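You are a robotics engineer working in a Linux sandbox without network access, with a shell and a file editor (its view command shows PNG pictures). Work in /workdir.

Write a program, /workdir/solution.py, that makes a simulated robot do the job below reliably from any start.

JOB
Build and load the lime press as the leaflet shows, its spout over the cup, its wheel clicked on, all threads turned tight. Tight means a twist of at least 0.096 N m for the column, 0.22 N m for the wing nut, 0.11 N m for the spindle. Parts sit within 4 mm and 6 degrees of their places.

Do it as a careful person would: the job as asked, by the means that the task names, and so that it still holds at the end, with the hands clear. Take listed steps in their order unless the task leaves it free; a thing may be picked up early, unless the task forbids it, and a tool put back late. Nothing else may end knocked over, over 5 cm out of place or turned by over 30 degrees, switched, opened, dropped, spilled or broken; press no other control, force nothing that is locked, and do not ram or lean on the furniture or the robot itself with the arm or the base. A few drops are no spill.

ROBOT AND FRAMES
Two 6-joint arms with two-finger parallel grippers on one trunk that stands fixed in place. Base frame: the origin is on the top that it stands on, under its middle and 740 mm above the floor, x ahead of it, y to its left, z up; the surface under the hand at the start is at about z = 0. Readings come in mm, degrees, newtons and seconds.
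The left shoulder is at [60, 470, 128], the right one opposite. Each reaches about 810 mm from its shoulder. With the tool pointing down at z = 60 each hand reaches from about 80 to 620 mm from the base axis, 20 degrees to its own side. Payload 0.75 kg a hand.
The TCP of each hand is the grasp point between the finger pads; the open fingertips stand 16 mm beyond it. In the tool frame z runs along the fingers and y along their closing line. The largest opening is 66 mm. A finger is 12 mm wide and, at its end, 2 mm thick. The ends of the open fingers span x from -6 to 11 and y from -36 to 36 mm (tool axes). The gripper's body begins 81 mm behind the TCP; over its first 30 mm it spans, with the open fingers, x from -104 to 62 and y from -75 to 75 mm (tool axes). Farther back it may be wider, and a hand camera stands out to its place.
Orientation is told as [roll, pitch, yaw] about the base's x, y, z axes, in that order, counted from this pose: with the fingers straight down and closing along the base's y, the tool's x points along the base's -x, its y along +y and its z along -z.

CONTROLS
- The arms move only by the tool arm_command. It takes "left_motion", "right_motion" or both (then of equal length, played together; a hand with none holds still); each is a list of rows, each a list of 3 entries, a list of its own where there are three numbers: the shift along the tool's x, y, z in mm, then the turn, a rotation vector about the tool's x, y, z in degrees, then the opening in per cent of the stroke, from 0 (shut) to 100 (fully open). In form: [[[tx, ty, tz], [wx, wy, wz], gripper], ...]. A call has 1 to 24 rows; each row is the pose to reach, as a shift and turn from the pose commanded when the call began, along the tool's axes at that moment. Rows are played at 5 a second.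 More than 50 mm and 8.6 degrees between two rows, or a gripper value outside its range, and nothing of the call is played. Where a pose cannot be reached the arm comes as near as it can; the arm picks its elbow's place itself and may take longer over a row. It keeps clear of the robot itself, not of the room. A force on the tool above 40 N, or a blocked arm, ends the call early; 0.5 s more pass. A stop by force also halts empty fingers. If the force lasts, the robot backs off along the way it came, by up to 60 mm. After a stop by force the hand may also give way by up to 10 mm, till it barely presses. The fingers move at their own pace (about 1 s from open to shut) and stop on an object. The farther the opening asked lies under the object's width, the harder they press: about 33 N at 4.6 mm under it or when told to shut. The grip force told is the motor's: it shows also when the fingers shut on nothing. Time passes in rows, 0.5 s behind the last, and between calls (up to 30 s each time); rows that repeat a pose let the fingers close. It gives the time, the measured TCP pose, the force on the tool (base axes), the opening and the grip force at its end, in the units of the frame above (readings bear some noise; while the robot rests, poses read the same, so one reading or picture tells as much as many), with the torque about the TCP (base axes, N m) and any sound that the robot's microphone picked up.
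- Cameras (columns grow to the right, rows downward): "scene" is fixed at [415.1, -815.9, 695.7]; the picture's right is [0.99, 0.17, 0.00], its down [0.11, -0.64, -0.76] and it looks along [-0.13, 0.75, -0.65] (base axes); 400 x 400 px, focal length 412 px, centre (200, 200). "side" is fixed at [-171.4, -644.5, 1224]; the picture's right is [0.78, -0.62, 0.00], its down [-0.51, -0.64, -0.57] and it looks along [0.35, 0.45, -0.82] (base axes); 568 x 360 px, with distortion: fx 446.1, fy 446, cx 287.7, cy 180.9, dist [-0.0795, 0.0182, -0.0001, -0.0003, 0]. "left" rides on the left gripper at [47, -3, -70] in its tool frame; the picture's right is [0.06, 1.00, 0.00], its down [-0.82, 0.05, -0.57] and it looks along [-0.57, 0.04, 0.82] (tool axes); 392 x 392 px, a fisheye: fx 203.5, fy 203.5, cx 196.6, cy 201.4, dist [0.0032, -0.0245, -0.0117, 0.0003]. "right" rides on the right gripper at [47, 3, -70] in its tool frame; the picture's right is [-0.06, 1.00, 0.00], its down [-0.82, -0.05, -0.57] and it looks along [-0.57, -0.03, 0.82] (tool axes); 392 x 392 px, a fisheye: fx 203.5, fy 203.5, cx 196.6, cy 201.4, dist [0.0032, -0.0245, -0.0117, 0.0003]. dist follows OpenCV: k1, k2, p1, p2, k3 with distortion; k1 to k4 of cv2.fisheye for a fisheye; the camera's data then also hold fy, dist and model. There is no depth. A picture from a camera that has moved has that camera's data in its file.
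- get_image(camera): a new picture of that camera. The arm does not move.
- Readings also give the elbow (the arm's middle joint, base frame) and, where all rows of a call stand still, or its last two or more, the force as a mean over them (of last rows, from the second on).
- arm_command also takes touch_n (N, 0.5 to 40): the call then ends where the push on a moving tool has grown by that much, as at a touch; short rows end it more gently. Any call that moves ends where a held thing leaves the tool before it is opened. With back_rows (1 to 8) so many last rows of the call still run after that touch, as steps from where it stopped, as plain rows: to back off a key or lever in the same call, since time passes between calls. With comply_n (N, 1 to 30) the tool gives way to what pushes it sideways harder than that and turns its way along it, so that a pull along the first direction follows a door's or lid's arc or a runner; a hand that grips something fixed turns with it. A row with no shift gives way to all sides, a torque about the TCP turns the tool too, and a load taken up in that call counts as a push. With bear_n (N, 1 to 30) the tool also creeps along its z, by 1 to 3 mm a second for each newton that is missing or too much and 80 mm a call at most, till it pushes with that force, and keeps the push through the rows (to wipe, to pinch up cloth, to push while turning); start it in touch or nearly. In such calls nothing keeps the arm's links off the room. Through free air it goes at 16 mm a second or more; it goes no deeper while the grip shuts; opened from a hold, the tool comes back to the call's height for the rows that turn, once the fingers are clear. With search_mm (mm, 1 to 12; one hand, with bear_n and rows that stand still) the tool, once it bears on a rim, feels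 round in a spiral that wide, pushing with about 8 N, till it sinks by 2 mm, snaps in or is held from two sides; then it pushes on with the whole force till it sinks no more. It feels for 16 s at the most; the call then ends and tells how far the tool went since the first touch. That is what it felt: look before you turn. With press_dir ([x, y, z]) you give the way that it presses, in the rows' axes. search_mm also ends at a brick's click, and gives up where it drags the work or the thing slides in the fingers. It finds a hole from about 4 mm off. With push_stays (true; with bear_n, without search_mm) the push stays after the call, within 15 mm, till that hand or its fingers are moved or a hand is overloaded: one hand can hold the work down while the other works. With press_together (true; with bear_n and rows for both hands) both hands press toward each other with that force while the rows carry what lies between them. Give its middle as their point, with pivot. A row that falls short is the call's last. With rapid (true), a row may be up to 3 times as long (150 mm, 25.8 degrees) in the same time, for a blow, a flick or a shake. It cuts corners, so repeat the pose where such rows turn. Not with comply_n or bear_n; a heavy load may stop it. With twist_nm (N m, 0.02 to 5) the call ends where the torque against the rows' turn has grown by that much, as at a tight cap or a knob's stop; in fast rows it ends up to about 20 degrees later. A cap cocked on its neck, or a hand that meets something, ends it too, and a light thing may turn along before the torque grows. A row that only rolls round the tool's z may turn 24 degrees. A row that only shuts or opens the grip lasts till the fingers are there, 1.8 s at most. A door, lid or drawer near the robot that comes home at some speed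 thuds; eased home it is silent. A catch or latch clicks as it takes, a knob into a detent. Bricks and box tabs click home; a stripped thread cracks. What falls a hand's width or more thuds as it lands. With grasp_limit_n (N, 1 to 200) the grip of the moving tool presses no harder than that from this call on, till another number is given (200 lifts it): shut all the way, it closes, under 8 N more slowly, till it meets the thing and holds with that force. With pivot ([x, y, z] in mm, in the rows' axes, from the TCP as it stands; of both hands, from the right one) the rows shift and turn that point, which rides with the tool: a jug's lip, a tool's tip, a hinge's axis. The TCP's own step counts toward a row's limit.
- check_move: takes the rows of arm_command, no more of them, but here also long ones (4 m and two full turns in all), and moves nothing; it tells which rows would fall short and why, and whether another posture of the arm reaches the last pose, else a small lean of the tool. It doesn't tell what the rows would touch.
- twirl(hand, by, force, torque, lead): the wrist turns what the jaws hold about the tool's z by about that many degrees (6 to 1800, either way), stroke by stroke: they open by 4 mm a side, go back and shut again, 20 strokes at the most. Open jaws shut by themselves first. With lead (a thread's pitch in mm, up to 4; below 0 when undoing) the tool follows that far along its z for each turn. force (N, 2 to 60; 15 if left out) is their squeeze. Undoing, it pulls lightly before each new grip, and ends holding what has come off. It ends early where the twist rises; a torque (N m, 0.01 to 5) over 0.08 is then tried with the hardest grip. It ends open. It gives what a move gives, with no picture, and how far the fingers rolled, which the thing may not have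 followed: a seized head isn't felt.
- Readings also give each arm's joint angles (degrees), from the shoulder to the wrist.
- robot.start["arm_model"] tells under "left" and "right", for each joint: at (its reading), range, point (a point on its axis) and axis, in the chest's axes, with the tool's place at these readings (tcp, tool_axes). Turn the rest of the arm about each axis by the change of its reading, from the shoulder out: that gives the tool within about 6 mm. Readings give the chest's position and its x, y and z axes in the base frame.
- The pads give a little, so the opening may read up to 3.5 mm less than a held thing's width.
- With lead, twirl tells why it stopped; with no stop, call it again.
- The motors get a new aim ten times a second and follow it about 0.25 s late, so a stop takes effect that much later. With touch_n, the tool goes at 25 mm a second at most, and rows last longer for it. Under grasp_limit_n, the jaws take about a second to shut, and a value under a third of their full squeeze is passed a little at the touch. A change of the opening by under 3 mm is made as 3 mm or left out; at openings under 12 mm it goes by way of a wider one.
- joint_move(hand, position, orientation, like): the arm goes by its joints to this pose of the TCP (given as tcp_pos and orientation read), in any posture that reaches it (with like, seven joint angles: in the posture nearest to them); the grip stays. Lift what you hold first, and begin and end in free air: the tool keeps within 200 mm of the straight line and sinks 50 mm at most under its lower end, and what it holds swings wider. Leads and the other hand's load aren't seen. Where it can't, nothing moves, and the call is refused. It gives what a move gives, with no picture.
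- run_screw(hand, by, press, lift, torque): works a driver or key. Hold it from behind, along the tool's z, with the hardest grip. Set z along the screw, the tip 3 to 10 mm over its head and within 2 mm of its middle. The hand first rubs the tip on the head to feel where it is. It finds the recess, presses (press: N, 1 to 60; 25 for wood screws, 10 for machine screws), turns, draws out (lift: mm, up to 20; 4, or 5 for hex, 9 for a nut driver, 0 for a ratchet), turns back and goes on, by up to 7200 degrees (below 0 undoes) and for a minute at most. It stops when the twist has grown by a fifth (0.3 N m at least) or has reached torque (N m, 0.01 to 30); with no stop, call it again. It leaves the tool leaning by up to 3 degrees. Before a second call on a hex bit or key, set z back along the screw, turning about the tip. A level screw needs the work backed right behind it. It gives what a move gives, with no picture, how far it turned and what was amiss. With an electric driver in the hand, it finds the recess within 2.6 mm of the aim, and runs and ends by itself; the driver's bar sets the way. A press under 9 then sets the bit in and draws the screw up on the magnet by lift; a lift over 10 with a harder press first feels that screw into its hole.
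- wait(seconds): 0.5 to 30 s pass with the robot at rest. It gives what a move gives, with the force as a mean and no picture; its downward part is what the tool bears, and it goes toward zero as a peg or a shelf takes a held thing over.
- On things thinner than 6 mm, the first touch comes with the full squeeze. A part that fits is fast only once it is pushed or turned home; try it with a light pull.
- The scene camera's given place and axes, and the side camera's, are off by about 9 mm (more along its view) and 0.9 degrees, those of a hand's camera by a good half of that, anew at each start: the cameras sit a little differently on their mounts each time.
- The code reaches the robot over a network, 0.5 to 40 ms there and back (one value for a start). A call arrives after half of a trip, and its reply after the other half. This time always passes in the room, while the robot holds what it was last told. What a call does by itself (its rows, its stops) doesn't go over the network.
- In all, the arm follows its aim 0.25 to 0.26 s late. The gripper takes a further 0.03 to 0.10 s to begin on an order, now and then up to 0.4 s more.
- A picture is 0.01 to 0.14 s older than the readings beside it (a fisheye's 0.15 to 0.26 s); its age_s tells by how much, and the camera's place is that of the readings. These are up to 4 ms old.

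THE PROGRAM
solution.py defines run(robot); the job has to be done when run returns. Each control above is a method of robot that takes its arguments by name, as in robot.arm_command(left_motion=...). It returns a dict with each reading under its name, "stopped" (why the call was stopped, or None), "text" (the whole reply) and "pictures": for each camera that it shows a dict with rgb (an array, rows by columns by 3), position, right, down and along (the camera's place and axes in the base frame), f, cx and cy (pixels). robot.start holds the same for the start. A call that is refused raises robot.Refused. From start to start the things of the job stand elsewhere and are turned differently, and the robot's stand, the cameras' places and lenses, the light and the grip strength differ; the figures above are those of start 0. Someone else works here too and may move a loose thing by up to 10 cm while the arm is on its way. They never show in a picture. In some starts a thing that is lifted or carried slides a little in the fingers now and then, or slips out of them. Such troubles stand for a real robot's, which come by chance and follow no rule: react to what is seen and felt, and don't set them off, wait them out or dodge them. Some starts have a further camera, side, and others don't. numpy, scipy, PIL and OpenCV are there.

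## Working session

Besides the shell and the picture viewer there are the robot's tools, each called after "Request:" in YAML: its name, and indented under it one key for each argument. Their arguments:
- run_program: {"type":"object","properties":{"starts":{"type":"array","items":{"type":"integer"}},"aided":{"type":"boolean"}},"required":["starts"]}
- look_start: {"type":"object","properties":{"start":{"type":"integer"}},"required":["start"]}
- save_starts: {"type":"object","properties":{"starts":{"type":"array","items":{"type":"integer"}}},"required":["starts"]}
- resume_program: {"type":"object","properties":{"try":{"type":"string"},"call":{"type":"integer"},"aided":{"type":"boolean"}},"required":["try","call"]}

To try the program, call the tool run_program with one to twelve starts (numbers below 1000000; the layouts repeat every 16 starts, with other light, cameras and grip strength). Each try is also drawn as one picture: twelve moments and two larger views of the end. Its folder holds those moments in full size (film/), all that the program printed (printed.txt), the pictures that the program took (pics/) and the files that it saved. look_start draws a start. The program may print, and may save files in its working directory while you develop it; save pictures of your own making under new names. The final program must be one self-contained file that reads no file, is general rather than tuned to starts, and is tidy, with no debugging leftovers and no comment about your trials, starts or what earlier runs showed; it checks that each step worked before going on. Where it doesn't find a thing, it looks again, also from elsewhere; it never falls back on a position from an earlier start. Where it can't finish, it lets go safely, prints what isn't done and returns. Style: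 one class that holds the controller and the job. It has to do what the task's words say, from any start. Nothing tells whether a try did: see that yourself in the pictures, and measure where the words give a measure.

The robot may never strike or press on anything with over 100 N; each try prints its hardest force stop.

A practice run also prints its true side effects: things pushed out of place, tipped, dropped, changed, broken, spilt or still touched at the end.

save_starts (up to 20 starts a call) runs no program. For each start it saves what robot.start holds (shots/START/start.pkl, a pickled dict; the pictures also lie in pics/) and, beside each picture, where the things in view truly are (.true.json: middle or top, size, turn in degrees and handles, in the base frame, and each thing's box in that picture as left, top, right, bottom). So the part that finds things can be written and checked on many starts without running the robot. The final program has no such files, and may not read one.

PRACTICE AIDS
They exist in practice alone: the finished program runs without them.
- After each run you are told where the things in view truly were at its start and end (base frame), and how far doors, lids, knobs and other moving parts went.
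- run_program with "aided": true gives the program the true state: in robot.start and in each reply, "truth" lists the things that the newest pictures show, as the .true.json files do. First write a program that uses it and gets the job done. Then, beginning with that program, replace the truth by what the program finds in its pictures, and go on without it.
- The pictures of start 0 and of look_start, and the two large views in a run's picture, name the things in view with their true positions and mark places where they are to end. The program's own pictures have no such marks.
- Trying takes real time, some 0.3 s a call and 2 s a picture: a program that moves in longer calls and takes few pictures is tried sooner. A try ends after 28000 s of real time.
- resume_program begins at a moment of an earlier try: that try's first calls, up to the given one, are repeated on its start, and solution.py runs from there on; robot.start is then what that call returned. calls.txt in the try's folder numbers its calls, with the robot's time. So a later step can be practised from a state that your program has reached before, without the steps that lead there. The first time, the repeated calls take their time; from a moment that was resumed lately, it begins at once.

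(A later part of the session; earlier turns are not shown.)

```bash
cd /workdir && cat src/q_set.py
```

```text
    # ------------------------------------------------------------ looking at the press

    def in_view(self, without=()):
        """The parts as they may hide others from a camera, those in the hands included."""
        for arm in self.arms.values():
            if arm.load:
                arm.load.frame = self.tool(arm) @ arm.hold
        return self.placed(without)

    def sight_base(self, view):
        """Takes up where the base stands now; tells whether that is near where it was, or None if it is hidden."""
        self.doubt[24:, 24:] += np.diag([0.8, 0.8, 0.3]) ** 2
        DEBUG and setattr(self, "was", self.base())
        seen = self.learn_from_base(view, (8, 5, 3, 2.5), self.in_view())
        view.arm.local = view.local
        DEBUG and (seen is False or norm(difference(self.base(), self.was)) > 1) and print("  base", seen, difference(self.base(), self.was)[[0, 1, 5]])
        return seen

    def sight_crossbar(self, views):
        """Takes up where the views show the top of the press; tells whether they do."""
        bar = next(part for part in self.parts if part.kind == "crossbar")
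        fitted = [part for part in self.parts if part.seat is not None and part.site.high and part.kind in TOP_RIMS]
        form = crossbar_with([(part.kind, (inverse(bar.seat) @ part.seat)[:3, 3]) for part in fitted])
        hiding = self.in_view([bar, *fitted, *(part for part in self.parts if part.kind == "column")])
        expected = self.base() @ bar.seat
        fits = [fit_part(form, guess, views, (1.5, 1.5, 0.8, 0.2, 0.2, 1), (3, 2.5, 2), hiding=hiding)
                for guess in best_shifts(form, [expected], views, (7.5, 7.5, 0), hiding)]
        best = max(fits, key=lambda result: result.support - 0.015 * norm((result.frame - expected)[:3, 3]))
        DEBUG and (best.support < 0.42 or norm((best.frame - expected)[:2, 3]) > 2.5) and print("  bar %.2f" % best.support, best.count, difference(best.frame, expected)[[0, 1, 2, 5]])
        if best.support < 0.33:
            return False
        self.drift = best.frame @ inverse(expected)
        self.follow_base()
        return True

    def sight_site(self, arm, site):
        """Takes a look at a site; tells whether the base, and whether the top of the press, may be trusted."""
        view = self.look(arm)
        seen = self.sight_base(view)
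        if arm.load:
            self.check_hold(arm, view)
        return seen is not False, not site.high or self.sight_crossbar([view])

    def face(self, arm, site, pose_of):
        """Takes the hand to a pose over a site and makes sure that the site is where it is thought to be."""
        self.travel(arm, pose_of(), pace=36)
        if not all(self.sight_site(arm, site)):
            self.find_base_again(arm)
            self.travel(arm, pose_of(), pace=36)
            if not self.sight_site(arm, site)[1]:
                raise Trouble("the crossbar is not where it should be")

    # ------------------------------------------------------------ setting parts in their places

    def offset(self, part):
        """How far a seated part lies off the middle of its site, in the base's axes."""
        return np.zeros(3) if part is None or part.seat is None else (part.seat - part.site.at)[:3, 3] * [1, 1, 0]

    def goal(self, part):
        """Where a part is to rest: halfway between its site and the middle of the part that it lies in."""
        return self.press() @ moved(part.site.at, self.offset(part.site.on) / 2)

    def seat(self, part, frame):
        part.frame, part.seat, part.fallen = frame, inverse(self.press()) @ frame, False

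    def turns_of(self, part):
        period = 15 if part.kind == "nut" else part.shape.period or 15
        return [pose(rotation=turn(Z * yaw)) for yaw in range(0, 360, period)]

    def height(self, arm, goal):
        """How far the load is above a goal."""
        return place(self.tool(arm) @ arm.hold, arm.grip.point * [1, 1, 0])[2] - goal[2, 3]

    def hold_at(self, arm, goal, height, shift=np.zeros(3)):
        return moved(goal, shift + Z * height) @ inverse(arm.hold)

    def hover(self, arm):
        """Brings the load over its site and takes a look at both; gives its goal, turned as the hand likes it."""
        part, site = arm.load, arm.load.site
        for _ in range(3):
            uprights, before, spins = self.uprights(part), arm.hold, self.turns_of(part)
            strains = [self.end_strain(arm, self.hold_at(arm, self.goal(part) @ spin, site.release), arm.grip,
                                       site.entry + 12 - site.release, uprights, slack=4) for spin in spins]
            if min(strains) == np.inf:
                raise Trouble(f"the {part.kind} lies badly in the fingers")
            spin = spins[np.argmin(strains)]
            self.face(arm, site, lambda: self.hold_at(arm, self.goal(part) @ spin, site.entry + 12))
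            if norm(difference(arm.hold, before)[3:]) < 6:
                break
        return self.goal(part) @ spin

    def press_to(self, arm, goal, height):
        """Lowers the load towards a height; gives the height that it gets to."""
        start = self.height(arm, goal)
        heights = list(np.linspace(start, height, int(abs(start - height) / 3) + 2)[1:]) + [height]
        self.run_joints(arm, [joints_for(arm.shoulder, self.hold_at(arm, goal, h)) for h in heights], contact=True)
        return self.height(arm, goal)

    def poke(self, arm, goal):
        """Lowers the load onto its seat from just above; gives the height at which it comes to rest."""
        site = arm.load.site
        self.slide(arm, self.hold_at(arm, goal, site.entry + 7), 5)
        self.settle(arm, self.hold_at(arm, goal, site.entry + 3), max(0.6, site.step / 2.5))
        error = (self.tool(arm) @ arm.hold)[:3, 3] - goal[:3, 3]
        if norm(error[:2]) > 5:
            raise Trouble(f"the {arm.load.kind} cannot be brought over its place")
        reached = self.press_to(arm, goal, max(site.entry - 6.5, -2.5))
        if site.entry - SURELY_IN < reached < site.entry + 3 and (self.reply[arm.name + "_ft_force"][2] < 6 or site.push > 9):
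            reached = self.press_to(arm, goal, max(site.entry - site.push, -site.push / 2))
        DEBUG and print("  poke", (goal - self.goal(arm.load))[:3, 3], "at", error, "reached %.1f" % (reached - site.entry), self.reply[arm.name + "_ft_force"])
        return reached

    def feed(self, arm, goal):
        """Pokes the load at its seat until it sinks past the entry; gives the goal as it has been felt.

        Where it does not go in at once, the height of the rim tells how far off the camera has been along its line
        of sight, and the load is tried in widening rings round the place that follows from that.
        """
        site, tool = arm.load.site, self.tool(arm)
        sight = unit(goal[:3, 3] + Z * site.entry - place(tool, arm.mount[:3, 3]))
        rim = self.poke(arm, goal) if site.sink > 3 else -np.inf
        if -np.inf < rim < site.entry - SURELY_IN:
            return goal
        if rim < site.entry - 2:
            rim = self.poke(arm, moved(goal, unit(tool[:3, 1] * [1, 1, 0]) * (4.5 if site.sink > 3 else 6)))
        error = np.clip(rim - site.entry, -4, 6)
        goal = moved(goal, Z * error + (error - 0.4) * np.array([*sight[:2], 0]) * sight[2] / max(sight[2] ** 2, 0.5))
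        rings = [ring * site.step * turn(Z * (at + 30 * ring)) @ X for ring in (1, 2) for at in range(0, 360, 60 // ring)]
        for shift in [np.zeros(3)] + rings[:18 if arm.load.attempt else 6]:
            sunk = self.poke(arm, moved(goal, shift)) < site.entry - site.sink
            if arm.load.kind in SWIVELS:
                self.check_swivel(arm)
            if sunk:
                return moved(goal, shift)
        self.slide(arm, self.hold_at(arm, goal, site.entry + 12), 5)
        raise Trouble(f"the {arm.load.kind} does not go into its place")

    def check_swivel(self, arm):
        """Makes sure that poking has not swivelled the load between the pads."""
        before = arm.hold
        self.check_hold(arm, self.look(arm))
        change = difference(arm.hold, before)
        if norm(change[:3]) > 7 or norm(change[3:]) > 14:
            raise Trouble(f"the {arm.load.kind} has swivelled in the fingers")
        arm.hold = before

    def lower(self, arm, goal):
        """Lowers the load from over its seat and lets go of it."""
        part, site = arm.load, arm.load.site
        if site.release >= site.entry:
            self.settle(arm, self.hold_at(arm, goal, site.entry + 3))
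            self.settle(arm, self.hold_at(arm, goal, site.release))
        else:
            felt = self.feed(arm, goal)
            if self.height(arm, felt) > site.release + 1 and site.sink > 3:
                self.press_to(arm, felt, site.release)
        self.let_go(arm, min(arm.grip.opening, arm.grip.width + (4.5 if part.kind == "lime" else 9)))
        self.seat(part, moved(goal, Z * site.release * (part.kind in THREADS)))
        self.grip(arm, OPEN)

    def set_in(self, part):
        """Takes up a part, unless a hand holds it already, and sets it on its site."""
        arm = self.holder(part) or self.pick(part)
        self.lower(arm, self.hover(arm))

    def holder(self, part):
        return next((arm for arm in self.arms.values() if arm.load is part), None)

    def two_views(self, part):
        """Two views of a part in the press, by the hand that is there unless the other one can see much more of it."""
        def cost(arm):
            return min((cost for cost, _ in self.vantages(arm, part, views)), default=np.inf) + 70 * (arm is not self.busy)

        views = [self.look(self.busy)] if self.busy else []
        views = [view for view in views if self.share_hidden(part, view.camera[:3, 3]) < 0.8]
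        while len(views) < 2:
            arm = self.busy if self.busy and cost(self.busy) < 150 else min(self.arms.values(), key=cost)
            views.append(self.look_at(arm, part, views))
        return views

    def inspect(self, part, views):
        """Tells whether the views show a part on its seat; if they do not, it counts as loose again."""
        form, site = part.shape, part.site
        for view in views:
            self.sight_base(view)
        views = [self.aligned(view) for view in views]
        if site.high:
            self.sight_crossbar(views)
        goal, hiding = self.goal(part), self.in_view([part])
        rise = np.clip(part.frame[2, 3] - goal[2, 3], 0, site.release) * (part.kind in THREADS)
        guess = pose(goal[:3, 3] + Z * rise, turn(Z * heading(part.frame[:3, 0])))
        seated = refit(form, spun(form, guess), views, (site.slack[0] + 2, site.slack[0] + 2, 1), 0.4, hiding)
        if form.period == 360:
            seated = fit_spout(form, seated.frame, views, hiding)
        loose = refit(form, [pose(guess[:3, 3], seated.frame[:3, :3])], views, (7.5, 7.5, 12), 4, hiding)
        found = loose if 0.85 * loose.support > seated.support else seated
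        offset = (inverse(self.press()) @ found.frame - site.at)[:3, 3] * [1, 1, 0]
        above, yaw = (found.frame - guess)[2, 3], heading(found.frame[:3, 0]) - heading(goal[:3, 0])
        errors = [max(norm(offset), norm(offset - self.offset(site.on))), above, -above, angle(found.frame[:3, 2], Z),
                  abs(wrap(yaw)) * (form.period == 360)]
        DEBUG and print("  inspect", part.kind, "%.2f %.2f" % (seated.support, loose.support), offset[:2], np.array(errors))
        if found.support < 0.25 or (errors > site.slack * (1 + 0.18 * part.attempt)).any():
            part.frame, part.seat, part.fallen = found.frame, None, True
            return False
        offset *= min(1.0, site.play / (norm(offset) + 1e-6))
        self.seat(part, self.press() @ moved(site.at, offset + Z * rise) @ pose(rotation=turn(Z * yaw * (part.kind != "crossbar"))))
        return True

    def turns_up(self, part):
        """Tells whether a part that has given trouble rests on its seat after all."""
        if not part.fallen or self.holder(part):
            return False
        self.find_base_again(self.busy or self.nearest_arm(self.goal(part)[:3, 3]))
        views = self.locate(part)
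        return norm((part.frame - self.goal(part))[:2, 3]) < 12 and self.inspect(part, views)

    def stack(self, part):
        """Sets a part in its place and sees that it sits there."""
        if not self.turns_up(part):
            if part.seat is None:
                self.set_in(part)
            if not self.inspect(part, self.two_views(part)):
                raise Trouble(f"the {part.kind} does not sit in its place")

    def aim(self, pan):
        """Sees that the spout points at the middle of the cup, and swings it there if it does not."""
        for count in range(3):
            views = self.two_views(Data(kind="spout", shape=SPOUT, frame=pan.frame @ SPOUT_AT))
            for view in views:
                self.sight_base(view)
            found = fit_spout(pan.shape, pan.frame, [self.aligned(view) for view in views], self.in_view([pan]), 39)
            self.seat(pan, pose(pan.frame[:3, 3], turn(Z * heading(found.frame[:3, 0]))))
            DEBUG and print("  spout %.2f %.1f" % (found.support, wrap(heading(pan.seat[:3, 0]) - 180)), near_truth(self, pan))
            if angle(pan.seat[:3, 0], pan.site.at[:3, 0]) < 2.5 + 0.5 * (count + pan.attempt):
                return
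            self.swing(pan)
        raise Trouble("the spout is not over the cup")

    def swing(self, pan):
        """Turns the pan on its seat with the spout between the fingers."""
        def aimed():
            return pose(pan.frame[:3, 3], self.goal(pan)[:3, :3])

        obstacles, back = self.uprights(pan) + [(pan.frame, pan.shape.solids[:2])], pose(-Z * 35)
        options = [(grip.cost + sum(self.strain(arm, frame @ tool, (grip.opening, grip.width), obstacles)
                                    for frame in (pan.frame, aimed()) for tool in (grip.tool, grip.tool @ back)), arm, grip)
                   for arm in self.arms.values() for grip in GRIPS["spout"]]
        cost, arm, grip = min(options, key=lambda option: option[0])
        DEBUG and print("  swing", arm.name, grip.lean, "cost %.0f" % cost)
        if cost == np.inf:
            raise Trouble("no hand can reach the spout")
        self.face(arm, pan.site, lambda: pan.frame @ grip.tool @ back)
        arm.opening = grip.opening
        self.slide(arm, pan.frame @ grip.tool @ pose(-Z * 12), 6)
        self.settle(arm, pan.frame @ grip.tool, 1.2)
        self.grip(arm, grip.width + 4.5, grasp_limit_n=grip.squeeze)
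        self.settle(arm, aimed() @ grip.tool, 0.6, 2)
        self.grip(arm, grip.width)
        self.let_go(arm, grip.opening, 35)
        self.seat(pan, aimed())
        self.grip(arm, OPEN)

    def load(self, lime):
        """Lets a slice down into the basket and sees that it lies in the middle."""
        basket = lime.site.on
        if basket.seat is None:
            self.stack(basket)
        self.stack(lime)
        for _ in range(2 * (lime.attempt < 3)):
            if max(norm(self.offset(lime)), norm(self.offset(lime) - self.offset(basket))) > 2.7:
                self.centre(lime, basket)
                self.stack(basket)
                self.stack(lime)

    def centre(self, lime, basket):
        """Lifts the basket off the disc and pushes a slice to the middle with its wall."""
        plan = self.plan(basket, arms=[self.busy])
        if plan:
            arm = self.grasp(basket, plan, self.two_views(basket))
            goal, lift = pose(self.goal(basket)[:3, 3], turn(Z * heading(basket.frame[:3, 0]))), basket.site.entry + 4
            self.slide(arm, moved(self.tool(arm), Z * lift), 4)
            self.sight_site(arm, basket.site)
            goal[:3, 3] = self.goal(basket)[:3, 3]
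            push = unit((goal - lime.frame)[:3, 3] * [1, 1, 0]) * LIME_ROOM
            self.settle(arm, self.hold_at(arm, goal, lift, 0.5 * push), 1.0, 2)
            self.settle(arm, self.hold_at(arm, goal, lift, push), 0.7, 1)
            DEBUG and print("  centre", push, (self.tool(arm) @ arm.hold - goal)[:3, 3])
            self.lower(arm, goal)
```

```bash
cd /workdir && cat src/p_hand.py
```

```text
    # ------------------------------------------------------------ taking and carrying

    def room_at(self, arm, goal, obstacles, carried):
        """The room round the hand at a pose, or less than none where the arm cannot take that pose."""
        if reach_to_spare(arm.shoulder, goal) < 2:
            return -1.0
        return self.clearance(arm, joints_for(arm.shoulder, goal), obstacles, carried)

    def share_hidden(self, part, eye):
        marks = place(part.frame, surface_points(part.shape.solids)[::3])
        return 1 - clear_sight(marks, eye, self.obstacles([part])).mean()

    def vantages(self, arm, part, earlier, farther=0):
        """The best (cost, pose) for a close view of a part from a new direction; a third view is taken from above."""
        target, above = place(part.frame, part.shape.middle), len(earlier) > 1
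        azimuth, now = heading(target - arm.shoulder), self.joints(arm)
        obstacles, fingers = self.obstacles(), self.carried_points(arm)
        options = []
        for roll, lean, distance in itertools.product(range(-90, 91, 15), (-15, 0, 15, 30, 45), (0, 35, 80, 150)):
            goal = self.viewpoint(target, azimuth + roll, lean, 135 + part.shape.height / 2 + farther + distance)
            eye = place(goal, arm.mount[:3, 3])
            alike = sum(max(0.0, 50 - angle(eye - target, view.camera[:3, 3] - target)) for view in earlier)
            effort = 0.1 * np.abs(joints_for(arm.shoulder, goal) - now).max()
            slant = 3 * angle(eye - target, Z) if above else 0.3 * abs(lean - 15)
            options.append((0.3 * distance + slant + 0.05 * abs(roll) + alike + effort, eye, goal))
        ranked = []
        for cost, eye, goal in sorted(options, key=lambda option: option[0]):
            if len(ranked) > 2 and cost > ranked[2][0]:
                break
            if self.room_at(arm, goal, obstacles, fingers) > 18:
                share = self.share_hidden(part, eye)
                ranked.append((cost + 100 * share + 200 * ramp(share, 0.65, 0.95), goal))
                ranked.sort(key=lambda option: option[0])
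        return ranked[:3]

    def look_at(self, arm, part, earlier, farther=0):
        for _, goal in self.vantages(arm, part, earlier, farther):
            with contextlib.suppress(Trouble):
                self.travel(arm, goal)
                return self.look(arm)
        raise Trouble(f"the {arm.name} hand gets no view of the {part.kind}")

    def close_views(self, part, arm=None, farther=0):
        """Views of the place where a part is thought to be; none if the hand cannot get there."""
        arm, views = arm or self.nearest_arm(part.frame[:3, 3]), []
        with contextlib.suppress(Trouble):
            for _ in range(3 if part.kind == "pan" and not farther else 2):
                views.append(self.look_at(arm, part, views, farther))
        for board in self.boards.values():
            if views and norm((board.frame - views[0].camera)[:2, 3]) < 260:
                self.refit_board(board, views)
        return views

    def leads(self, part):
        """Places at which a part may be, from ever wider looks."""
        if part.frame is not None:
            last = place(part.frame, part.shape.middle)
            yield from [part.frame] if part.hints is None else part.hints
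            part.frame, part.fallen = pose([*last[:2], 5]), True
            yield from self.spot(part, self.close_views(part, farther=120))[:3]
        for shift in (0, 32, -30, 10):
            part.frame = None
            yield from self.spot(part, self.look_round(shift))[:4]
            part.fallen = True

    def locate(self, part, arm=None):
        """Measures a loose part in two close views; where it is not there, looks for it nearby, then all over."""
        part.misses = []
        for part.frame in self.leads(part):
            for _ in range(2):
                views = self.close_views(part, arm)
                if views and self.measure(part, views):
                    part.misses, part.hints = [], None
                    return views
                part.misses.append(place(part.frame, part.shape.middle))
                arm = None
                if not self.glimpse(part, views):
                    break
        part.frame = None
        raise Missing(f"the {part.kind} is not to be found")

    def glimpse(self, part, views):
        """Tells whether views that were meant for one place show the part at another, and notes that one."""
        for part.frame in self.spot(part, views)[:2]:
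            if self.measure(part, views):
                return True
        return False

    def nearest_arm(self, point):
        return min(self.arms.values(), key=lambda arm: norm(arm.shoulder - point))

    def measure(self, part, views):
        """Takes the pose of a part from close views, if they show it near where it is thought to be."""
        form, hiding, middle = part.shape, self.obstacles([part]), place(part.frame, part.shape.middle)
        floor, leaning = self.floor_under(middle), part.kind == "column" and part.frame[2, 2] < 0.98
        result = Data(support=-1.0) if leaning else rest_near(form, part.frame, views, self.floors(), hiding)
        if form.tips and (part.fallen or part.kind == "nut") and middle[2] < floor + 45:
            result = max(result, rest_anyhow(form, np.r_[middle[:2], floor], views, self.floors(), hiding), key=evidence)
        if leaning or (form.lies and not form.period and part.fallen and result.support < 0.45):
            result = max(result, rest_freely(form, middle, views, hiding), key=lambda each: each.support)
        if part.kind == "wheel":
            result.frame = socket_down(form, result.frame, views)
        colour = colour_match(form, result.frame, views)
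        DEBUG and print("  measure", part.kind, place(result.frame, part.shape.middle), result.frame[:3, 2].round(2).tolist(), "support %.2f colour %.2f" % (result.support, colour))
        twins = [other.frame for other in self.parts if other.kind == part.kind and other is not part and other.frame is not None]
        at_home = part.site is not None and norm((result.frame - self.goal(part))[:3, 3]) < 10 + part.site.release
        needed = dict(basket=0, nut=0.5).get(part.kind, 0.3) * (0.3 if at_home else 1)
        poor = result.count < 40 * (form.height > 30) or result.support < (0.35 if form.gleams else 0.4 if form.faint else 0.42) or colour < needed
        if poor or any(norm(place(twin - result.frame, form.middle)) < 9 for twin in twins):
            return False
        part.frame = result.frame
        return True

    def refit_board(self, board, views):
        """Takes the place of a board from close views that show enough of it; what lies on it goes along."""
        result = fit_board(board.shape, board.frame, views, 66, 21, self.placed() + [(self.base(), BASE.solids)])
        if result.count < 150 or result.support < 0.48:
            return
        shift, plate = result.frame @ inverse(board.frame), [(board.frame, board.shape.solids[:1])]
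        DEBUG and norm((result.frame - board.frame)[:2, 3]) > 12 and print("  board %.2f" % result.support, difference(result.frame, board.frame)[[0, 1, 5]])
        for part in self.parts:
            if part.frame is not None and norm((shift @ part.frame - part.frame)[:2, 3]) > 14:
                if distance_to(plate, np.array([[*place(part.frame, part.shape.middle)[:2], 5]])) < 0:
                    part.frame = shift @ part.frame
        board.frame = result.frame

    def strain(self, arm, tool, widths, uprights, slack=0.0):
        """What speaks against a pose of the hand: little room, little reach or a twisted wrist."""
        spare = reach_to_spare(arm.shoulder, tool)
        if spare + slack < 2:
            return np.inf
        q = joints_for(arm.shoulder, tool)
        fingers = distance_to(uprights, place(tool, np.vstack([finger_points(width) for width in widths])))
        hand = self.clearance(arm, q, uprights + self.floors(), np.zeros((0, 3))) if fingers + slack > 0.8 else -np.inf
        if hand + slack < 5:
            return np.inf
        return (3 * max(0.0, 6 - fingers) + max(0.0, 20 - hand) + 0.5 * max(0.0, 20 - spare) + 0.04 * abs(q[5])
                + 0.06 * abs(q[3]))

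    def floors(self):
        """The table, the boards and the base's plate."""
        return [(np.eye(4), [TABLE])] + [(frame, solids[:1]) for frame, solids in self.furniture()]

    def uprights(self, without):
        """All that stands on the floors, but for one part."""
        return [(frame, solids[1:]) for frame, solids in self.furniture()] + self.placed([without])

    def floor_under(self, point):
        """The height of the floor at a point."""
        return max(height for height in (0, 10, PLATE_TOP) if distance_to(self.floors(), np.array([[*point[:2], height - 1]])) < 0)

    def off_floor(self, tool, grip, floors):
        """The tool pose drawn back just so far that the fingertips clear the floor, or None if that is too far."""
        tips = np.vstack([finger_points(width) for width in (grip.opening, grip.width)])
        for back in np.arange(0, max(2.5, 0.7 * grip.depth), 0.8):
            drawn = tool @ pose(-Z * back)
            if distance_to(floors, place(drawn, tips)) > 0.6:
                return drawn, back
        return None, np.inf

    def plan(self, part, goal=None, arms=None):
        """The best hand and grip to take a part from where it lies to a goal, or else to its site; None if there is none."""
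        goals, lift = [goal], 24
        if goal is None:
            goals = [moved(self.goal(part), Z * part.site.release) @ spin for spin in self.turns_of(part)]
            lift = part.site.entry + 12 - part.site.release
        uprights, ends = self.uprights(part), {}

        def onward(arm, grip):
            key = (arm.name, (grip.lean, grip.width, grip.point[2]) if len(goals) > 2 else id(grip))
            if key not in ends:
                ends[key] = min(self.end_strain(arm, goal @ grip.tool, grip, lift, uprights) for goal in goals)
            return ends[key]

        return self.best_grip(part, onward, arms)

    def best_grip(self, part, onward, arms=None):
        """The best hand and grip to take a part up with, given what speaks against each of them afterwards."""
        uprights, plans = self.uprights(part), []
        lowest = place(part.frame, surface_points(part.shape.solids))[:, 2].min()
        sunk = np.clip(lowest - self.floor_under(place(part.frame, part.shape.middle)), -5, 0)
        floors = [(moved(frame, Z * sunk), solids) for frame, solids in self.floors()]
        ledges = [(frame, solids) for frame, solids in floors if solids[0].high[2] + sunk > lowest + 5]
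        for arm in arms or self.arms.values():
            for grip in GRIPS[part.kind]:
                tool = part.frame @ grip.tool
                slope = 0.58 if grip.side else 0.2 if abs(grip.lean) > 45 else 0.42
                if tool[2, 2] > -0.55 or abs(tool[2, 1]) > slope or reach_to_spare(arm.shoulder, tool) < 2:
                    continue
                tool, back = self.off_floor(tool, grip, floors)
                if tool is None or min(reach_to_spare(arm.shoulder, each) for each in self.way_out(tool, grip)) < 0:
                    continue
                cost = self.strain(arm, tool, (grip.opening, grip.width), uprights) + grip.cost + 4 * back * (not grip.low)
                if cost < np.inf:
                    cost += 250 * max(0.0, abs(tool[2, 1]) - 0.08) * (abs(grip.lean) > 45) + onward(arm, grip)
                    cost += 15 * sum(arm is other and norm(difference(tool, failed)[3:]) < 20 for other, failed in part.failures)
                    cost += 3 * max(0.0, 4 - distance_to(ledges, place(tool, finger_points(grip.opening))))
                    plans.append(Data(arm=arm, grip=grip, tool=tool, hold=inverse(tool) @ part.frame, cost=cost,
                                      touch=grip.low and back > 0))
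        for plan in sorted((plan for plan in plans if plan.cost < np.inf), key=lambda plan: plan.cost)[:30]:
            if all(self.allowed(plan.arm, tool) for tool in (plan.tool, *self.way_out(plan.tool, plan.grip))):
                return plan
        return None

    def way_out(self, tool, grip):
        """The poses in front of a grip and above it."""
        return tool @ pose(-Z * (22 + PAD[2] - place(inverse(grip.tool), grip.point)[2])), moved(tool, Z * 14)

    def end_strain(self, arm, tool, grip, lift, uprights, slack=0.0):
        """What speaks against setting a load down in this pose of the hand, coming from lift above it."""
        spare = min(reach_to_spare(arm.shoulder, each) for each in (moved(tool, Z * lift), tool @ pose(-Z * 20)))
        if spare + slack < 1 or abs(tool[2, 1]) > 0.45 or tool[2, 2] > 0.05 + 0.03 * slack:
            return np.inf
        return self.strain(arm, moved(tool, Z * 2), [grip.width + 4], uprights, slack) + 5 * max(0.0, 1 - spare) + 0.4 * max(0.0, 20 - spare)

    def settle(self, arm, goal, tolerance=0.8, pace=4.0):
        """Brings the tool to a pose and corrects what the joints' friction leaves over."""
        for _ in range(4):
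            self.slide(arm, goal, pace)
            error = difference(self.tool(arm), goal)
            if (norm(error[:2]) < tolerance and abs(error[2]) < 1.8 * tolerance) or self.pressed(arm):
                break

    def pick(self, part):
        """Takes up a part in such a way that it can be set in its place; lays it anew first if that helps."""
        relaid = False
        for _ in range(5):
            views = self.locate(part)
            if self.stand_up(part, views):
                continue
            plan = self.plan(part)
            cost = plan.cost if plan else np.inf
            if cost > 45 and not (relaid and plan) and self.lay_anew(part, views, cost - 12):
                relaid = True
            elif plan:
                return self.lift(self.grasp(part, plan, views))
            elif not self.nudge(part, views[0].arm):
                break
        raise Trouble(f"no hand can take the {part.kind} to its place")

    def grasp(self, part, plan, views):
        """Closes in on a part, takes a last look and grips it; gives the arm."""
        arm, grip, planned = plan.arm, plan.grip, part.frame
        DEBUG and print("  plan", part.kind, plan.arm.name, "lean", plan.grip.lean, "w", plan.grip.width, "cost %.0f" % plan.cost)
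        if arm is not views[0].arm:
            views = self.locate(part, arm)
            shift = place(part.frame - planned, part.shape.middle)
            if norm(shift) > 15 or angle(part.frame[:3, 2], planned[:3, 2]) > 8:
                raise Trouble(f"the {part.kind} has been moved")
            if not part.shape.period or norm(difference(part.frame, planned)[3:]) > 10:
                part.frame = moved(planned, shift)
        self.travel(arm, self.way_out(part.frame @ inverse(plan.hold), grip)[0])
        views, hiding = views + [self.look(arm)], self.obstacles([part])
        result = fit_part(part.shape, part.frame, views, (2, 2, 2, 1, 1, 2), (4, 2.5, 2), hiding=hiding)
        last = fit_part(part.shape, result.frame, views[-1:], (1, 1, 1, 0.5, 0.5, 1), (2.5, 2), hiding=hiding)
        DEBUG and print("  last look %.2f %.2f" % (result.support, last.support), difference(result.frame, part.frame), difference(last.frame, result.frame))
        if last.support < (0.15 if part.shape.gleams else 0.25):
            part.failures.append((arm, plan.tool))
            raise Trouble(f"the {part.kind} is not where it was seen")
        part.frame = last.frame
        goal = part.frame @ inverse(plan.hold)
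        arm.opening = grip.opening
        for short in (norm(self.tool(arm)[:3, 3] - goal[:3, 3]) - 16, 5):
            self.slide(arm, goal @ pose(-Z * short), 8, touch_n=18)
            if self.pressed(arm) and norm(self.tool(arm)[:3, 3] - goal[:3, 3]) > 9:
                part.failures += [(arm, plan.tool)] * 2
                raise Trouble(f"something is in the way to the {part.kind}")
        self.settle(arm, goal, 1.0)
        if plan.touch:
            self.slide(arm, moved(goal, -Z * 3), 3)
        before = self.tool(arm)
        if (before - goal)[2, 3] < 4:
            self.grip(arm, 0, grasp_limit_n=grip.squeeze)
        DEBUG and print("  grasp", difference(before, goal), "w", self.width(arm), "f", self.reply[arm.name + "_grip_force"], self.reply[arm.name + "_ft_force"])
        if not -4 < self.width(arm) - grip.width < 3:
            self.let_go(arm, grip.opening)
            part.failures.append((arm, plan.tool))
            raise Trouble(f"the {part.kind} is not in the fingers")
        found = inverse(before) @ part.frame
        arm.load, arm.grip, part.seat, part.source = part, grip, None, part.frame
        arm.hold = swung(plan.hold, place(plan.hold, grip.point), Y * difference(found, plan.hold)[4])
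        arm.hold = moved(arm.hold, place(found - arm.hold, grip.point) * [1, 0, 1])
        return arm

    def lift(self, arm):
        """Raises the load clear of what lies round it."""
        tool, points, obstacles = self.tool(arm), self.carried_points(arm), self.obstacles([arm.load])
        rise = next((rise for rise in range(14, 80, 6) if distance_to(obstacles, place(tool, points) + Z * rise) > 4), 14)
        self.slide(arm, moved(tool, Z * rise), 10)
        return arm

    def let_go(self, arm, opening, back=25):
        """Opens the fingers and draws them back."""
        if arm.load:
            arm.load.frame = self.tool(arm) @ arm.hold
        arm.load = arm.hold = None
        self.grip(arm, opening, grasp_limit_n=200)
        self.slide(arm, self.tool(arm) @ pose(-Z * back), 12)

    def put_down(self, arm, frame, on_edge=False):
        """Sets the load down where it can rest, or on an edge from which it tips over."""
        self.travel(arm, self.hold_at(arm, frame, 24), pace=36)
        self.slide(arm, self.hold_at(arm, frame, 6), 6)
        self.settle(arm, self.hold_at(arm, frame, 0.5), 1.2)
        if on_edge:
            self.slide(arm, self.hold_at(arm, frame, -4), 2, contact=True)
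        DEBUG and print("  put", difference(self.tool(arm) @ arm.hold, frame), self.reply[arm.name + "_ft_force"], self.width(arm))
        self.let_go(arm, min(arm.grip.opening, arm.grip.width + (8 if arm.grip.side else 10)))
        if abs(self.tool(arm)[2, 1]) > 0.3:
            self.slide(arm, moved(self.tool(arm), Z * 30), 12)
        self.grip(arm, OPEN)

    def open_places(self, part, arm):
        """Points on the table or a board with room all round, those handiest for the arm first."""
        obstacles, places = self.uprights(part) + [(self.base(), BASE.solids)], []
        reach = max(norm(corner - part.shape.middle) for body in part.shape.solids for corner in body.corners)
        for azimuth, radius in itertools.product(range(-15, 70, 5), range(250, 440, 20)):
            point = self.facing(arm, azimuth, radius, 10)[:3, 3]
            levels = {self.floor_under(each) for each in circle(min(reach, 50) + 12, 0, point[:2], 12)}
            room = distance_to(obstacles, circle(reach, 15, point[:2], 16))
            if len(levels) == 1 and room > 10 and abs(point[1]) < 500 and self.is_free(point + Z * 8, part):
                places.append((room - 0.1 * abs(radius - 340), np.r_[point[:2], levels.pop()]))
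        return [point for _, point in sorted(places, key=lambda entry: -entry[0])]

    def lay_anew(self, part, views, limit):
        """Moves a part to a place from which it is easier to take on, if both moves cost no more than the limit."""
        source, arm, options = part.frame, views[0].arm, []
        if part.shape.tips and source[2, 2] < 0.6:
            return False
        for point, swing in itertools.product(self.open_places(part, arm)[:12:4], (0, 45, -45, 90, -90, 180)):
            part.frame = laid(part.shape, source, point, heading(point - arm.shoulder) + swing)
            onward = self.plan(part)
            options.append((onward.cost if onward else np.inf, part.frame))
        part.frame, plans = source, []
        for cost, goal in sorted(options, key=lambda option: option[0])[:10]:
            plan = cost <= limit and self.plan(part, goal)
            if plan and plan.cost <= limit:
                plans.append((min(cost, 150) + plan.cost, plan, goal))
        if plans:
            _, plan, goal = min(plans, key=lambda entry: entry[0])
            self.put_down(self.lift(self.grasp(part, plan, views)), goal)
        return bool(plans)

    def nudge(self, part, arm):
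        """Pushes a part that no grip can get at across its floor with the shut fingers, to where it has more room."""
        body, middle = [(part.frame, part.shape.solids)], place(part.frame, part.shape.middle)
        floor, points, fingers = self.floor_under(middle), place(part.frame, surface_points(part.shape.solids)), finger_points(0)
        obstacles = self.uprights(part) + [(frame, solids) for frame, solids in self.floors() if solids[0].high[2] > floor + 5]
        now, options = distance_to(obstacles, points), []
        for yaw in range(0, 360, 15):
            way = turn(Z * yaw) @ X
            rooms = [distance_to(obstacles, points + way * gone) for gone in (6, 16, 30)]
            if min(rooms) < min(now - 2.5, 1.0):
                continue
            source, part.frame = part.frame, moved(part.frame, way * 30)
            then, part.frame = self.best_grip(part, lambda *_: 0), source
            for spin, lean in itertools.product((0, 90, 180, 270), (0, 20, -20)):
                axes = tool_axes(yaw + spin, lean)
                start = pose([*middle[:2], floor + 4] - axes @ PAD, axes)
                while distance_to(body, place(start, fingers)) < 4:
                    start = moved(start, -2 * way)
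                cost = sum(self.strain(arm, moved(start, shift), [0], obstacles) for shift in (Z * 35, 0, way * 18, way * 36))
                cost += 40 * (self.floor_under(middle + way * 40) != floor) - 3 * min(rooms[-1], 20) + (then.cost if then else 150)
                cost += 30 * sum(norm(difference(start, failed)) < 20 for _, failed in part.failures)
                options.append((cost, start, way))
        for cost, start, way in sorted(options, key=lambda option: option[0])[:5]:
            if cost < np.inf and self.allowed(arm, start):
                DEBUG and print("  nudge", way, start[:3, 3], "cost %.0f" % cost)
                part.failures.append((arm, start))
                self.grip(arm, 0, grasp_limit_n=200)
                self.travel(arm, moved(start, Z * 35))
                self.slide(arm, moved(start, Z * 4), 6, touch_n=14)
                self.settle(arm, start, 1.5)
                self.slide(arm, moved(start, way * 36), 4, touch_n=14)
                self.slide(arm, moved(self.tool(arm), Z * 35 - way * 6), 10)
                self.grip(arm, OPEN)
                part.frame, part.fallen = moved(part.frame, way * 27), True
                return True
        return False

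    def release_pose(self, arm, part, tool, width, places, swings, tilts):
        """The best (cost, pose of the hand) to set a part on one of these places, at one of these (tilt, cost).

        tool is the hand in the part's axes; with no swing it points away from the shoulder.
        """
        form, uprights, options = part.shape, self.uprights(part), []
        for point, swing, (tilt, cost) in itertools.product(places, swings, tilts):
            axes = turn(Z * (heading(point - arm.shoulder) + swing)) @ turn(Y * tilt) @ turn(-Z * heading(tool[:3, 2]))
            goal = on_floor(form, axes, point) @ tool
            if min(reach_to_spare(arm.shoulder, each) for each in (moved(goal, Z * 24), goal @ pose(-Z * 25))) > 2:
                options.append((self.strain(arm, goal, [width + 8], uprights) + cost, goal))
        best = sorted((option for option in options if option[0] < np.inf), key=lambda option: option[0])[:8]
        return next((option for option in best if self.allowed(arm, option[1])), (np.inf, None))

    def tip(self, arm, frame, rest):
        """Sets the load down in a pose from which it falls to a resting tilt."""
        part, middle = arm.load, place(frame, arm.load.shape.middle)
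        over = angle(frame[:3, 2], Z) - rest
        self.put_down(arm, frame, on_edge=abs(over) > 1)
        axes = turn(unit(np.cross(frame[:3, 2], Z)) * over) @ frame[:3, :3]
        part.frame, part.fallen = on_floor(part.shape, axes, np.r_[middle[:2], self.floor_under(middle)]), True

    def stand_up(self, part, views):
        """Takes a toppled part and sets it on its edge, so that it tips upright or, from its head, onto its side."""
        def release(arm, grip):
            key = rest, arm.name, *np.round(grip.tool[2], 2)
            if key not in ends:
                tilts = [(rest + share * margin, 40 * share ** 4) for share in (1, 0.92, 0.84, 0.76, 0.6, 0.3)]
                swings = (0, 35, -35) if angle(grip.tool[:3, 2], -Z) > rest + 42 else ()
                ends[key] = self.release_pose(arm, part, grip.tool, grip.width, places[arm.name], swings, tilts)
            return ends[key]

        if not part.shape.tips or part.frame[2, 2] > 0.6:
            return False
        places, ends = {arm.name: self.open_places(part, arm)[:50] for arm in self.arms.values()}, {}
        for rest, margin in zip((0, 90), part.shape.tips[:1 + (part.frame[2, 2] < -0.4)]):
            plan = self.best_grip(part, lambda arm, grip: release(arm, grip)[0])
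            if plan:
                goal = release(plan.arm, plan.grip)[1] @ inverse(plan.grip.tool)
                DEBUG and print("  stand up at", goal[:3, 3], "tilt %.0f" % angle(goal[:3, 2], Z), "tool", release(plan.arm, plan.grip)[1][2, :3] * 10)
                self.tip(self.lift(self.grasp(part, plan, views)), goal, rest)
                return True
        return False

    def put_back(self, arm):
        """Sets the load on an open place, as upright as the hand can hold it there; a lifted basket goes back to its seat."""
        part, tool = arm.load, None
        part.failures.append((arm, part.source @ inverse(arm.hold)))
        if part.kind != "basket" or norm((part.source - self.goal(part))[:2, 3]) > 12:
            tilts = [(tilt, 30 * (tilt > 0) + (90 - tilt if part.shape.gleams and tilt else tilt)) for tilt in range(0, 91, 15)]
            tool = self.release_pose(arm, part, inverse(arm.hold), arm.grip.width, self.open_places(part, arm)[:40:4],
                                     range(0, 360, 45), tilts)[1]
        if tool is None:
            return self.put_down(arm, part.source)
        frame = tool @ arm.hold
        DEBUG and print("  put back at", frame[:3, 3], "tilt %.0f" % angle(frame[:3, 2], Z))
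        self.tip(arm, frame, part.shape.lies[0] if part.shape.lies and angle(frame[:3, 2], Z) > max(part.shape.tips[:1] or [5]) else 0)

    def check_hold(self, arm, view):
        """Sees how the load lies in the fingers."""
        part, tool = arm.load, self.tool(arm)
        axes = np.kron(np.eye(2), tool[:3, :3])
        lever = np.eye(6)
        lever[:3, 3:] = np.cross(np.eye(3), arm.hold[:3, :3] @ (part.shape.middle - arm.grip.point)).T * np.pi / 180
        doubt = axes @ lever @ np.diag([1.5, 0.5, 2] + ([2, 4, 2] if part.kind == "nut" else [0.7, 2, 0.7])) ** 2 @ lever.T @ axes.T
        doubt[5, 5] += 2.5 ** 2 * (part.shape.period == 360)
        result = fit_part(part.shape, tool @ arm.hold, [view], doubt, (8, 5, 3, 2))
        if result.support < 0.45:
            slide, swivel = SWIVELS.get(part.kind, (9, 15))
            slips = itertools.product(range(-slide, slide + 1, 3), range(-slide, slide + 4, 3), range(-swivel, swivel + 1, 5))
            guesses = [tool @ moved(swung(arm.hold, place(arm.hold, arm.grip.point), Y * pitch), [x, 0, z]) for x, z, pitch in slips]
            fits = [fit_part(part.shape, guess, [view], doubt, (5, 3, 2)) for guess in best_shifts(part.shape, guesses, [view], (0, 0, 0))]
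            result = max([result] + fits, key=lambda each: each.support + 0.06 * (each is result))
        DEBUG and print("  hold %.2f" % result.support, result.count, difference(inverse(tool) @ result.frame, arm.hold))
        if result.support > 0.4:
            arm.hold = inverse(tool) @ result.frame
```

```bash
cd /workdir && head -c 7000 runs/036_start62/printed.txt; cat build.sh; cat ex_full.py; cat src/x_dbg.py
```

```text
start [376.  -11.7 195.4] [ 55.57  44.35  28.2   -0.26 101.87 156.02] 15.0 [-0.5, -0.5, 4.9] [([334.0, -325.0, 20.0], -86.0, 0), ([378.0, -10.0, 185.0], -115.0, 0)] [([356.0, -80.0, 30.0], -90.0, 0)]
44 [377.5  -9.7 197.9] [ 55.53  44.81  26.88  -0.16 102.01 156.12] 43.9 [-3.5, -4.5, -2.6] [([334.0, -325.0, 20.0], -86.0, 0), ([378.0, -10.0, 185.0], -115.0, 0)] [([356.0, -80.0, 30.0], -90.0, 0)]
62 [377.2 -10.1 203. ] [ 55.54  45.74  24.09  -0.19 103.87 156.32] 61.9 [-3.0, -4.1, -2.0] [([334.0, -325.0, 20.0], -86.0, 0), ([378.0, -10.0, 185.0], -115.0, 0)] [([356.0, -80.0, 30.0], -90.0, 0)]
roll [378.6  -8.8 193.4] [ 55.55  45.7   26.06  -0.33 102.33 111.85] 61.9 [3.5, 4.9, 1.4] [([334.0, -325.0, 20.0], -86.0, 0), ([378.0, -10.0, 185.0], -115.0, 0)] [([356.0, -80.0, 30.0], -90.0, 0)]
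roll [378.2  -9.7 200.9] [ 55.57  45.63  24.72  -0.45 103.27  66.8 ] 61.9 [0.5, 2.0, 1.4] [([334.0, -325.0, 20.0], -86.0, 0), ([378.0, -10.0, 185.0], -115.0, 0)] [([356.0, -80.0, 30.0], -90.0, 0)]
roll [378.1  -9.1 195.3] [ 55.55  45.69  25.72  -0.27 102.66  22.08] 61.9 [2.8, 4.3, 1.4] [([334.0, -325.0, 20.0], -86.0, 0), ([378.0, -10.0, 185.0], -115.0, 0)] [([356.0, -80.0, 30.0], -90.0, 0)]
roll [378.1  -9.6 195.8] [ 55.54  45.63  25.72  -0.32 102.76 -23.13] 61.9 [-0.1, -0.8, -1.1] [([334.0, -325.0, 20.0], -86.0, 0), ([378.0, -10.0, 185.0], -115.0, 0)] [([356.0, -80.0, 30.0], -90.0, 0)]
limit 599 lean 7.499999999999999
 play [ 0.11  0.63 -0.02 -0.2   0.25] grip [ 0.2 -1.2 -0. ] roll [ 0.4  2.2 -5.2] dq [-0.    0.55  0.08  0.03  0.09] back [ 0.2  0.1 -1.9]
 play [-0.1   0.63 -0.5  -0.17  0.13] grip [0.3 0.5 0.1] roll [ 0.5  0.6 -1.9] dq [-0.02  0.61 -0.72  0.03  0.33] back [ 0.4 -0.5  0.8]
 play [ 0.2   0.63 -0.32  0.05 -0.23] grip [-1.2 -0.3  2.9] roll [ 1.9  2.  -6.8] dq [-0.02  0.5  -0.09  0.16 -0.07] back [-0.2 -0.1  1.5]
 play [-0.14  0.62  0.23 -0.08  0.12] grip [-0.2 -0.4 -2.5] roll [ 1.3  1.3 -3.3] dq [-0.03  0.49  0.31 -0.04 -0.08] back [ 0.5 -0.3  0.1]
 play [ 0.19 -0.22  0.58  0.07 -0.25] grip [-0.1 -0.   1. ] roll [ 0.8  1.3 -3.3] dq [ 0.03  0.21  0.11 -0.04 -0.28] back [-1.5  0.1 -0.4]
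 play [ 0.21  0.16  0.52  0.03 -0.25] grip [ 0.8  0.6 -2. ] roll [-1.2 -0.2 -1.4] dq [ 0.02 -0.02  0.72  0.11 -0.26] back [-0.4 -0.9  3.6]
limit 590 lean 10.0
 play [-0.1  -0.53  0.6   0.23  0.08] grip [-0.2 -0.4 -0.3] roll [-1.1 -0.7  0.5] dq [-0.02 -0.47  0.75  0.2  -0.2 ] back [-0.8 -1.4  4. ]
 play [ 0.25 -0.63  0.6  -0.03 -0.25] grip [ 1.3  0.9 -2.1] roll [-0.6 -0.1  0.6] dq [ 0.08 -0.03  0.38 -0.25 -0.47] back [-0.4  0.5 -0.8]
 play [-0.18  0.63 -0.38 -0.08 -0.06] grip [ 0.5 -0.1 -0. ] roll [0.9 0.7 2. ] dq [-0.04  0.49 -1.22 -0.15  0.47] back [ 0.2 -0.6 -2.4]
 play [ 0.25  0.58 -0.5  -0.23 -0.25] grip [0.3 0.7 0.1] roll [ 0.8  0.9 -1. ] dq [ 0.08  0.66 -0.95 -0.2   0.34] back [-0.7 -0.7  1.1]
 play [-0.02  0.35 -0.6   0.08  0.25] grip [-0.   0.2  1.4] roll [-0.2  0.8  0.8] dq [-0.03  0.07 -0.52  0.28  0.04] back [-0.   0.4  0.9]
 play [ 0.24 -0.24 -0.38 -0.01  0.25] grip [-0.2 -0.2  0.2] roll [-0.1  0.6 -0.2] dq [ 0.01  0.05 -0.09  0.11  0.03] back [ 0.1 -1.3  0.3]
limit 599 lean 0.0
 play [ 0.29  0.59  0.31  0.23 -0.05] grip [-0.3  1.2 -3.1] roll [-1.1 -0.8 -0.1] dq [ 0.07 -0.02  0.67  0.27 -0.22] back [0.4 0.2 0.3]
 play [ 0.31  0.63  0.38  0.2  -0.14] grip [-0.8  0.8  0. ] roll [ 0.3  0.6 -0.7] dq [ 0.02  0.18 -0.13  0.33 -0.03] back [ 0.4 -0.4 -0.4]
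 play [-0.05  0.4  -0.15 -0.12 -0.08] grip [ 1.5  0.2 -0.2] roll [ 0.3  0.2 -0.2] dq [-0.04  0.21 -0.23 -0.29 -0.1 ] back [-0.4 -0.2  0.1]
 play [0.29 0.63 0.01 0.19 0.24] grip [-0.5 -0.5 -0.1] roll [-1.2  0.3 -0.5] dq [ 0.03  0.16 -0.11  0.32  0.51] back [-0.2  0.2 -1.3]
 play [ 0.23 -0.63  0.6   0.11 -0.25] grip [-0.4 -0.8 -1.3] roll [ 0.3  0.2 -0.7] dq [-0.02 -0.05  0.48 -0.03 -0.13] back [-0.6 -0.4  0.6]
 play [ 0.31  0.6  -0.09  0.03 -0.25] grip [0.7 1.  0.6] roll [ 0.1  0.4 -0. ] dq [ 0.05  0.15 -0.34 -0.07 -0.17] back [-0.1  1.1 -1. ]
right joints allow a turn about the tool's z of: [10.0, -330.0]
#!/bin/bash
# build.sh [experiment file [try:call ...]]; without arguments: the final program (debug lines stripped)
cd /workdir; if [ -n "$1" ]; then cat src/[a-w]_*.py src/x_dbg.py $1 > solution.py; else cat src/[a-w]_*.py src/z_*.py | grep -v '^ *DEBUG\b' > solution.py; fi
for a in "${@:2}"; do python3 -c "
import pickle,base64
t,n='$a'.split(':'); n=int(n); T=float([l for l in open('runs/%s/calls.txt'%t) if l.split()[:1]==[str(n)]][0].split()[1])
print('RESUME.append((%r,%d,%r))'%(T,n,base64.b64encode(pickle.load(open('runs/%s/states.pkl'%t,'rb'))[n])))" >> solution.py; done
python3 -m py_compile solution.py
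def experiment(c):
    if not c.parts: c.prepare(); c.done=0; mark(c)
    steps=c.steps()
    try:
        for i,(f,p) in enumerate(steps):
            if i>=c.done:
                c.carry_out(f,p); c.done=i+1
                if f!=c.move_off: print('TRUE',f.__name__,p.kind,near_truth(c,p),tr('base')); mark(c,p.kind)
        out='ALL DONE'
    except Trouble as e: out='FAILED %s'%e
    finally: c.withdraw()
    print(' '*2400); print(out)


import pickle,time,traceback,base64,zlib,sys
np.set_printoptions(precision=1,suppress=True,linewidth=200)
T0=time.time(); LOG=[]; TRUTH={}; STATES={}; RESUME=[]
class Spy:
    def __init__(s,robot):
        s.r=robot; s.start=robot.start; s.n=0; s.note(robot.start); s.last=robot.start
    def note(s,r):
        if r.get('truth'):
            T=r['truth']; T=T['things'] if isinstance(T,dict) else T
            for n in {t['name'] for t in T}:
                new=[t for t in T if t['name']==n]
                if len(new)>=len(TRUTH.get(n,[])): TRUTH[n]=new
                else: TRUTH[n]=new+sorted(TRUTH[n],key=lambda o:-min(norm(np.subtract(o['centre'],t['centre'])) for t in new))[:len(TRUTH[n])-len(new)]
    def __getattr__(s,k):
        f=getattr(s.r,k)
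        if k=='Refused': return f
        def g(**a):
            r=f(**a); s.n+=1; s.note(r); s.last=r
            if r.get('stopped') or 'out of reach' in r.get('text','') or any(w in r.get('text','').lower() for w in('sound','click','snap','thud','crack','heard')): print('  [%d %.0fs]'%(s.n,r.get('time',0)),' / '.join(l.replace('; the commanded pose is now the measured one','') for l in r['text'].split('\n') if l and not l.startswith(('left_','right_','chest','time')) and 'joints allow' not in l)[:200])
            return r
        return g
_look=LimePress.look
def look(c,arm,tag=None):
    v=_look(c,arm); v.tag=tag or sys._getframe(1).f_code.co_name; v.n=c.robot.n; v.t=c.reply['time']; v.truth=c.robot.last.get('truth'); v.hold=None if arm.hold is None else arm.hold.copy(); v.load=arm.load and arm.load.kind
    v.tray=c.boards['tray'].frame.copy() if 'tray' in c.boards else None; v.errors=c.errors.copy(); v.parts=[(p.kind,None if p.frame is None else p.frame.copy()) for p in c.parts]; LOG.append(v)
    if len(LOG)>24: LOG[-24]=slim(LOG[-24])
    return v
LimePress.look=look
def slim(v):
    d=dict(vars(v)); d['arm']=Data(**{k:x for k,x in vars(v.arm).items() if k not in('load',)})
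    for k in ('image','blocked','cues'): d.pop(k,0)
    return Data(**d)
def mark(c,name=''):
    d={k:x for k,x in vars(c).items() if k not in('robot','reply')}
    STATES[c.robot.n]=zlib.compress(pickle.dumps(d)); pickle.dump(STATES,open('states.pkl','wb')); print('== mark',c.robot.n,'t=%.0f wall=%.0f'%(c.reply['time'],time.time()-T0),name)
def save(c):
    pickle.dump(Data(views=[slim(v) for v in LOG],errors=c.errors,doubt=c.doubt,base_guess=c.base_guess,parts=[(p.kind,p.frame) for p in c.parts]),open('log.pkl','wb'))
    pickle.dump(STATES,open('states.pkl','wb'))
def say(c): print(' / '.join(l for l in c.reply['text'].split('\n') if l and not l.startswith(('left_','right_','chest','time'))))
def tr(name): return [(t['centre'],t['yaw'],t['tilt']) for n in TRUTH if name in n for t in TRUTH[n]]
def rel(name):
    if 'red press base' not in TRUTH: return []
    b=TRUTH['red press base'][0]; R=turn(Z*(b['yaw']+90)).T
    return [((R@(np.array(t['centre'])-[*b['centre'][:2],0])).round(1).tolist(),t['yaw'],t['tilt']) for n in TRUTH if name in n for t in TRUTH[n]]
def P(c,kind,i=0): return [p for p in c.parts if p.kind==kind][i]
def near_truth(c,part):
    m=place(inverse(c.base())@part.frame,part.shape.middle)
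    return min(rel(part.kind),key=lambda x:norm(x[0]-m),default='')
def run(robot):
    if RESUME and robot.start.get('time',1)>0:
        if 'right_tcp_pos' not in robot.start: robot.start=robot.wait(seconds=0.5)
        STATE=min(RESUME,key=lambda r:abs(r[0]-robot.start['time']))[1:]
        c=LimePress.__new__(LimePress); c.robot=Spy(robot); c.robot.n=STATE[0]; c.reply=robot.start; vars(c).update(pickle.loads(zlib.decompress(base64.b64decode(STATE[1]))))
        for p in c.parts: p.shape=SHAPES.get(p.kind,p.shape); [setattr(p,k,getattr(p,k,x)) for k,x in dict(fallen=False,failures=[],attempt=0,hints=None,site=None,source=None).items()]
        c.drift=getattr(c,'drift',np.eye(4))
        for k,b in c.boards.items(): b.shape=TRAY if k=='tray' else BOARD
        if 'right_tcp_pos' not in c.reply: c.reply=robot.wait(seconds=0.5)
    else: c=LimePress(Spy(robot))
    try: experiment(c)
    except Exception: traceback.print_exc(file=sys.stdout)
    finally: save(c)
```

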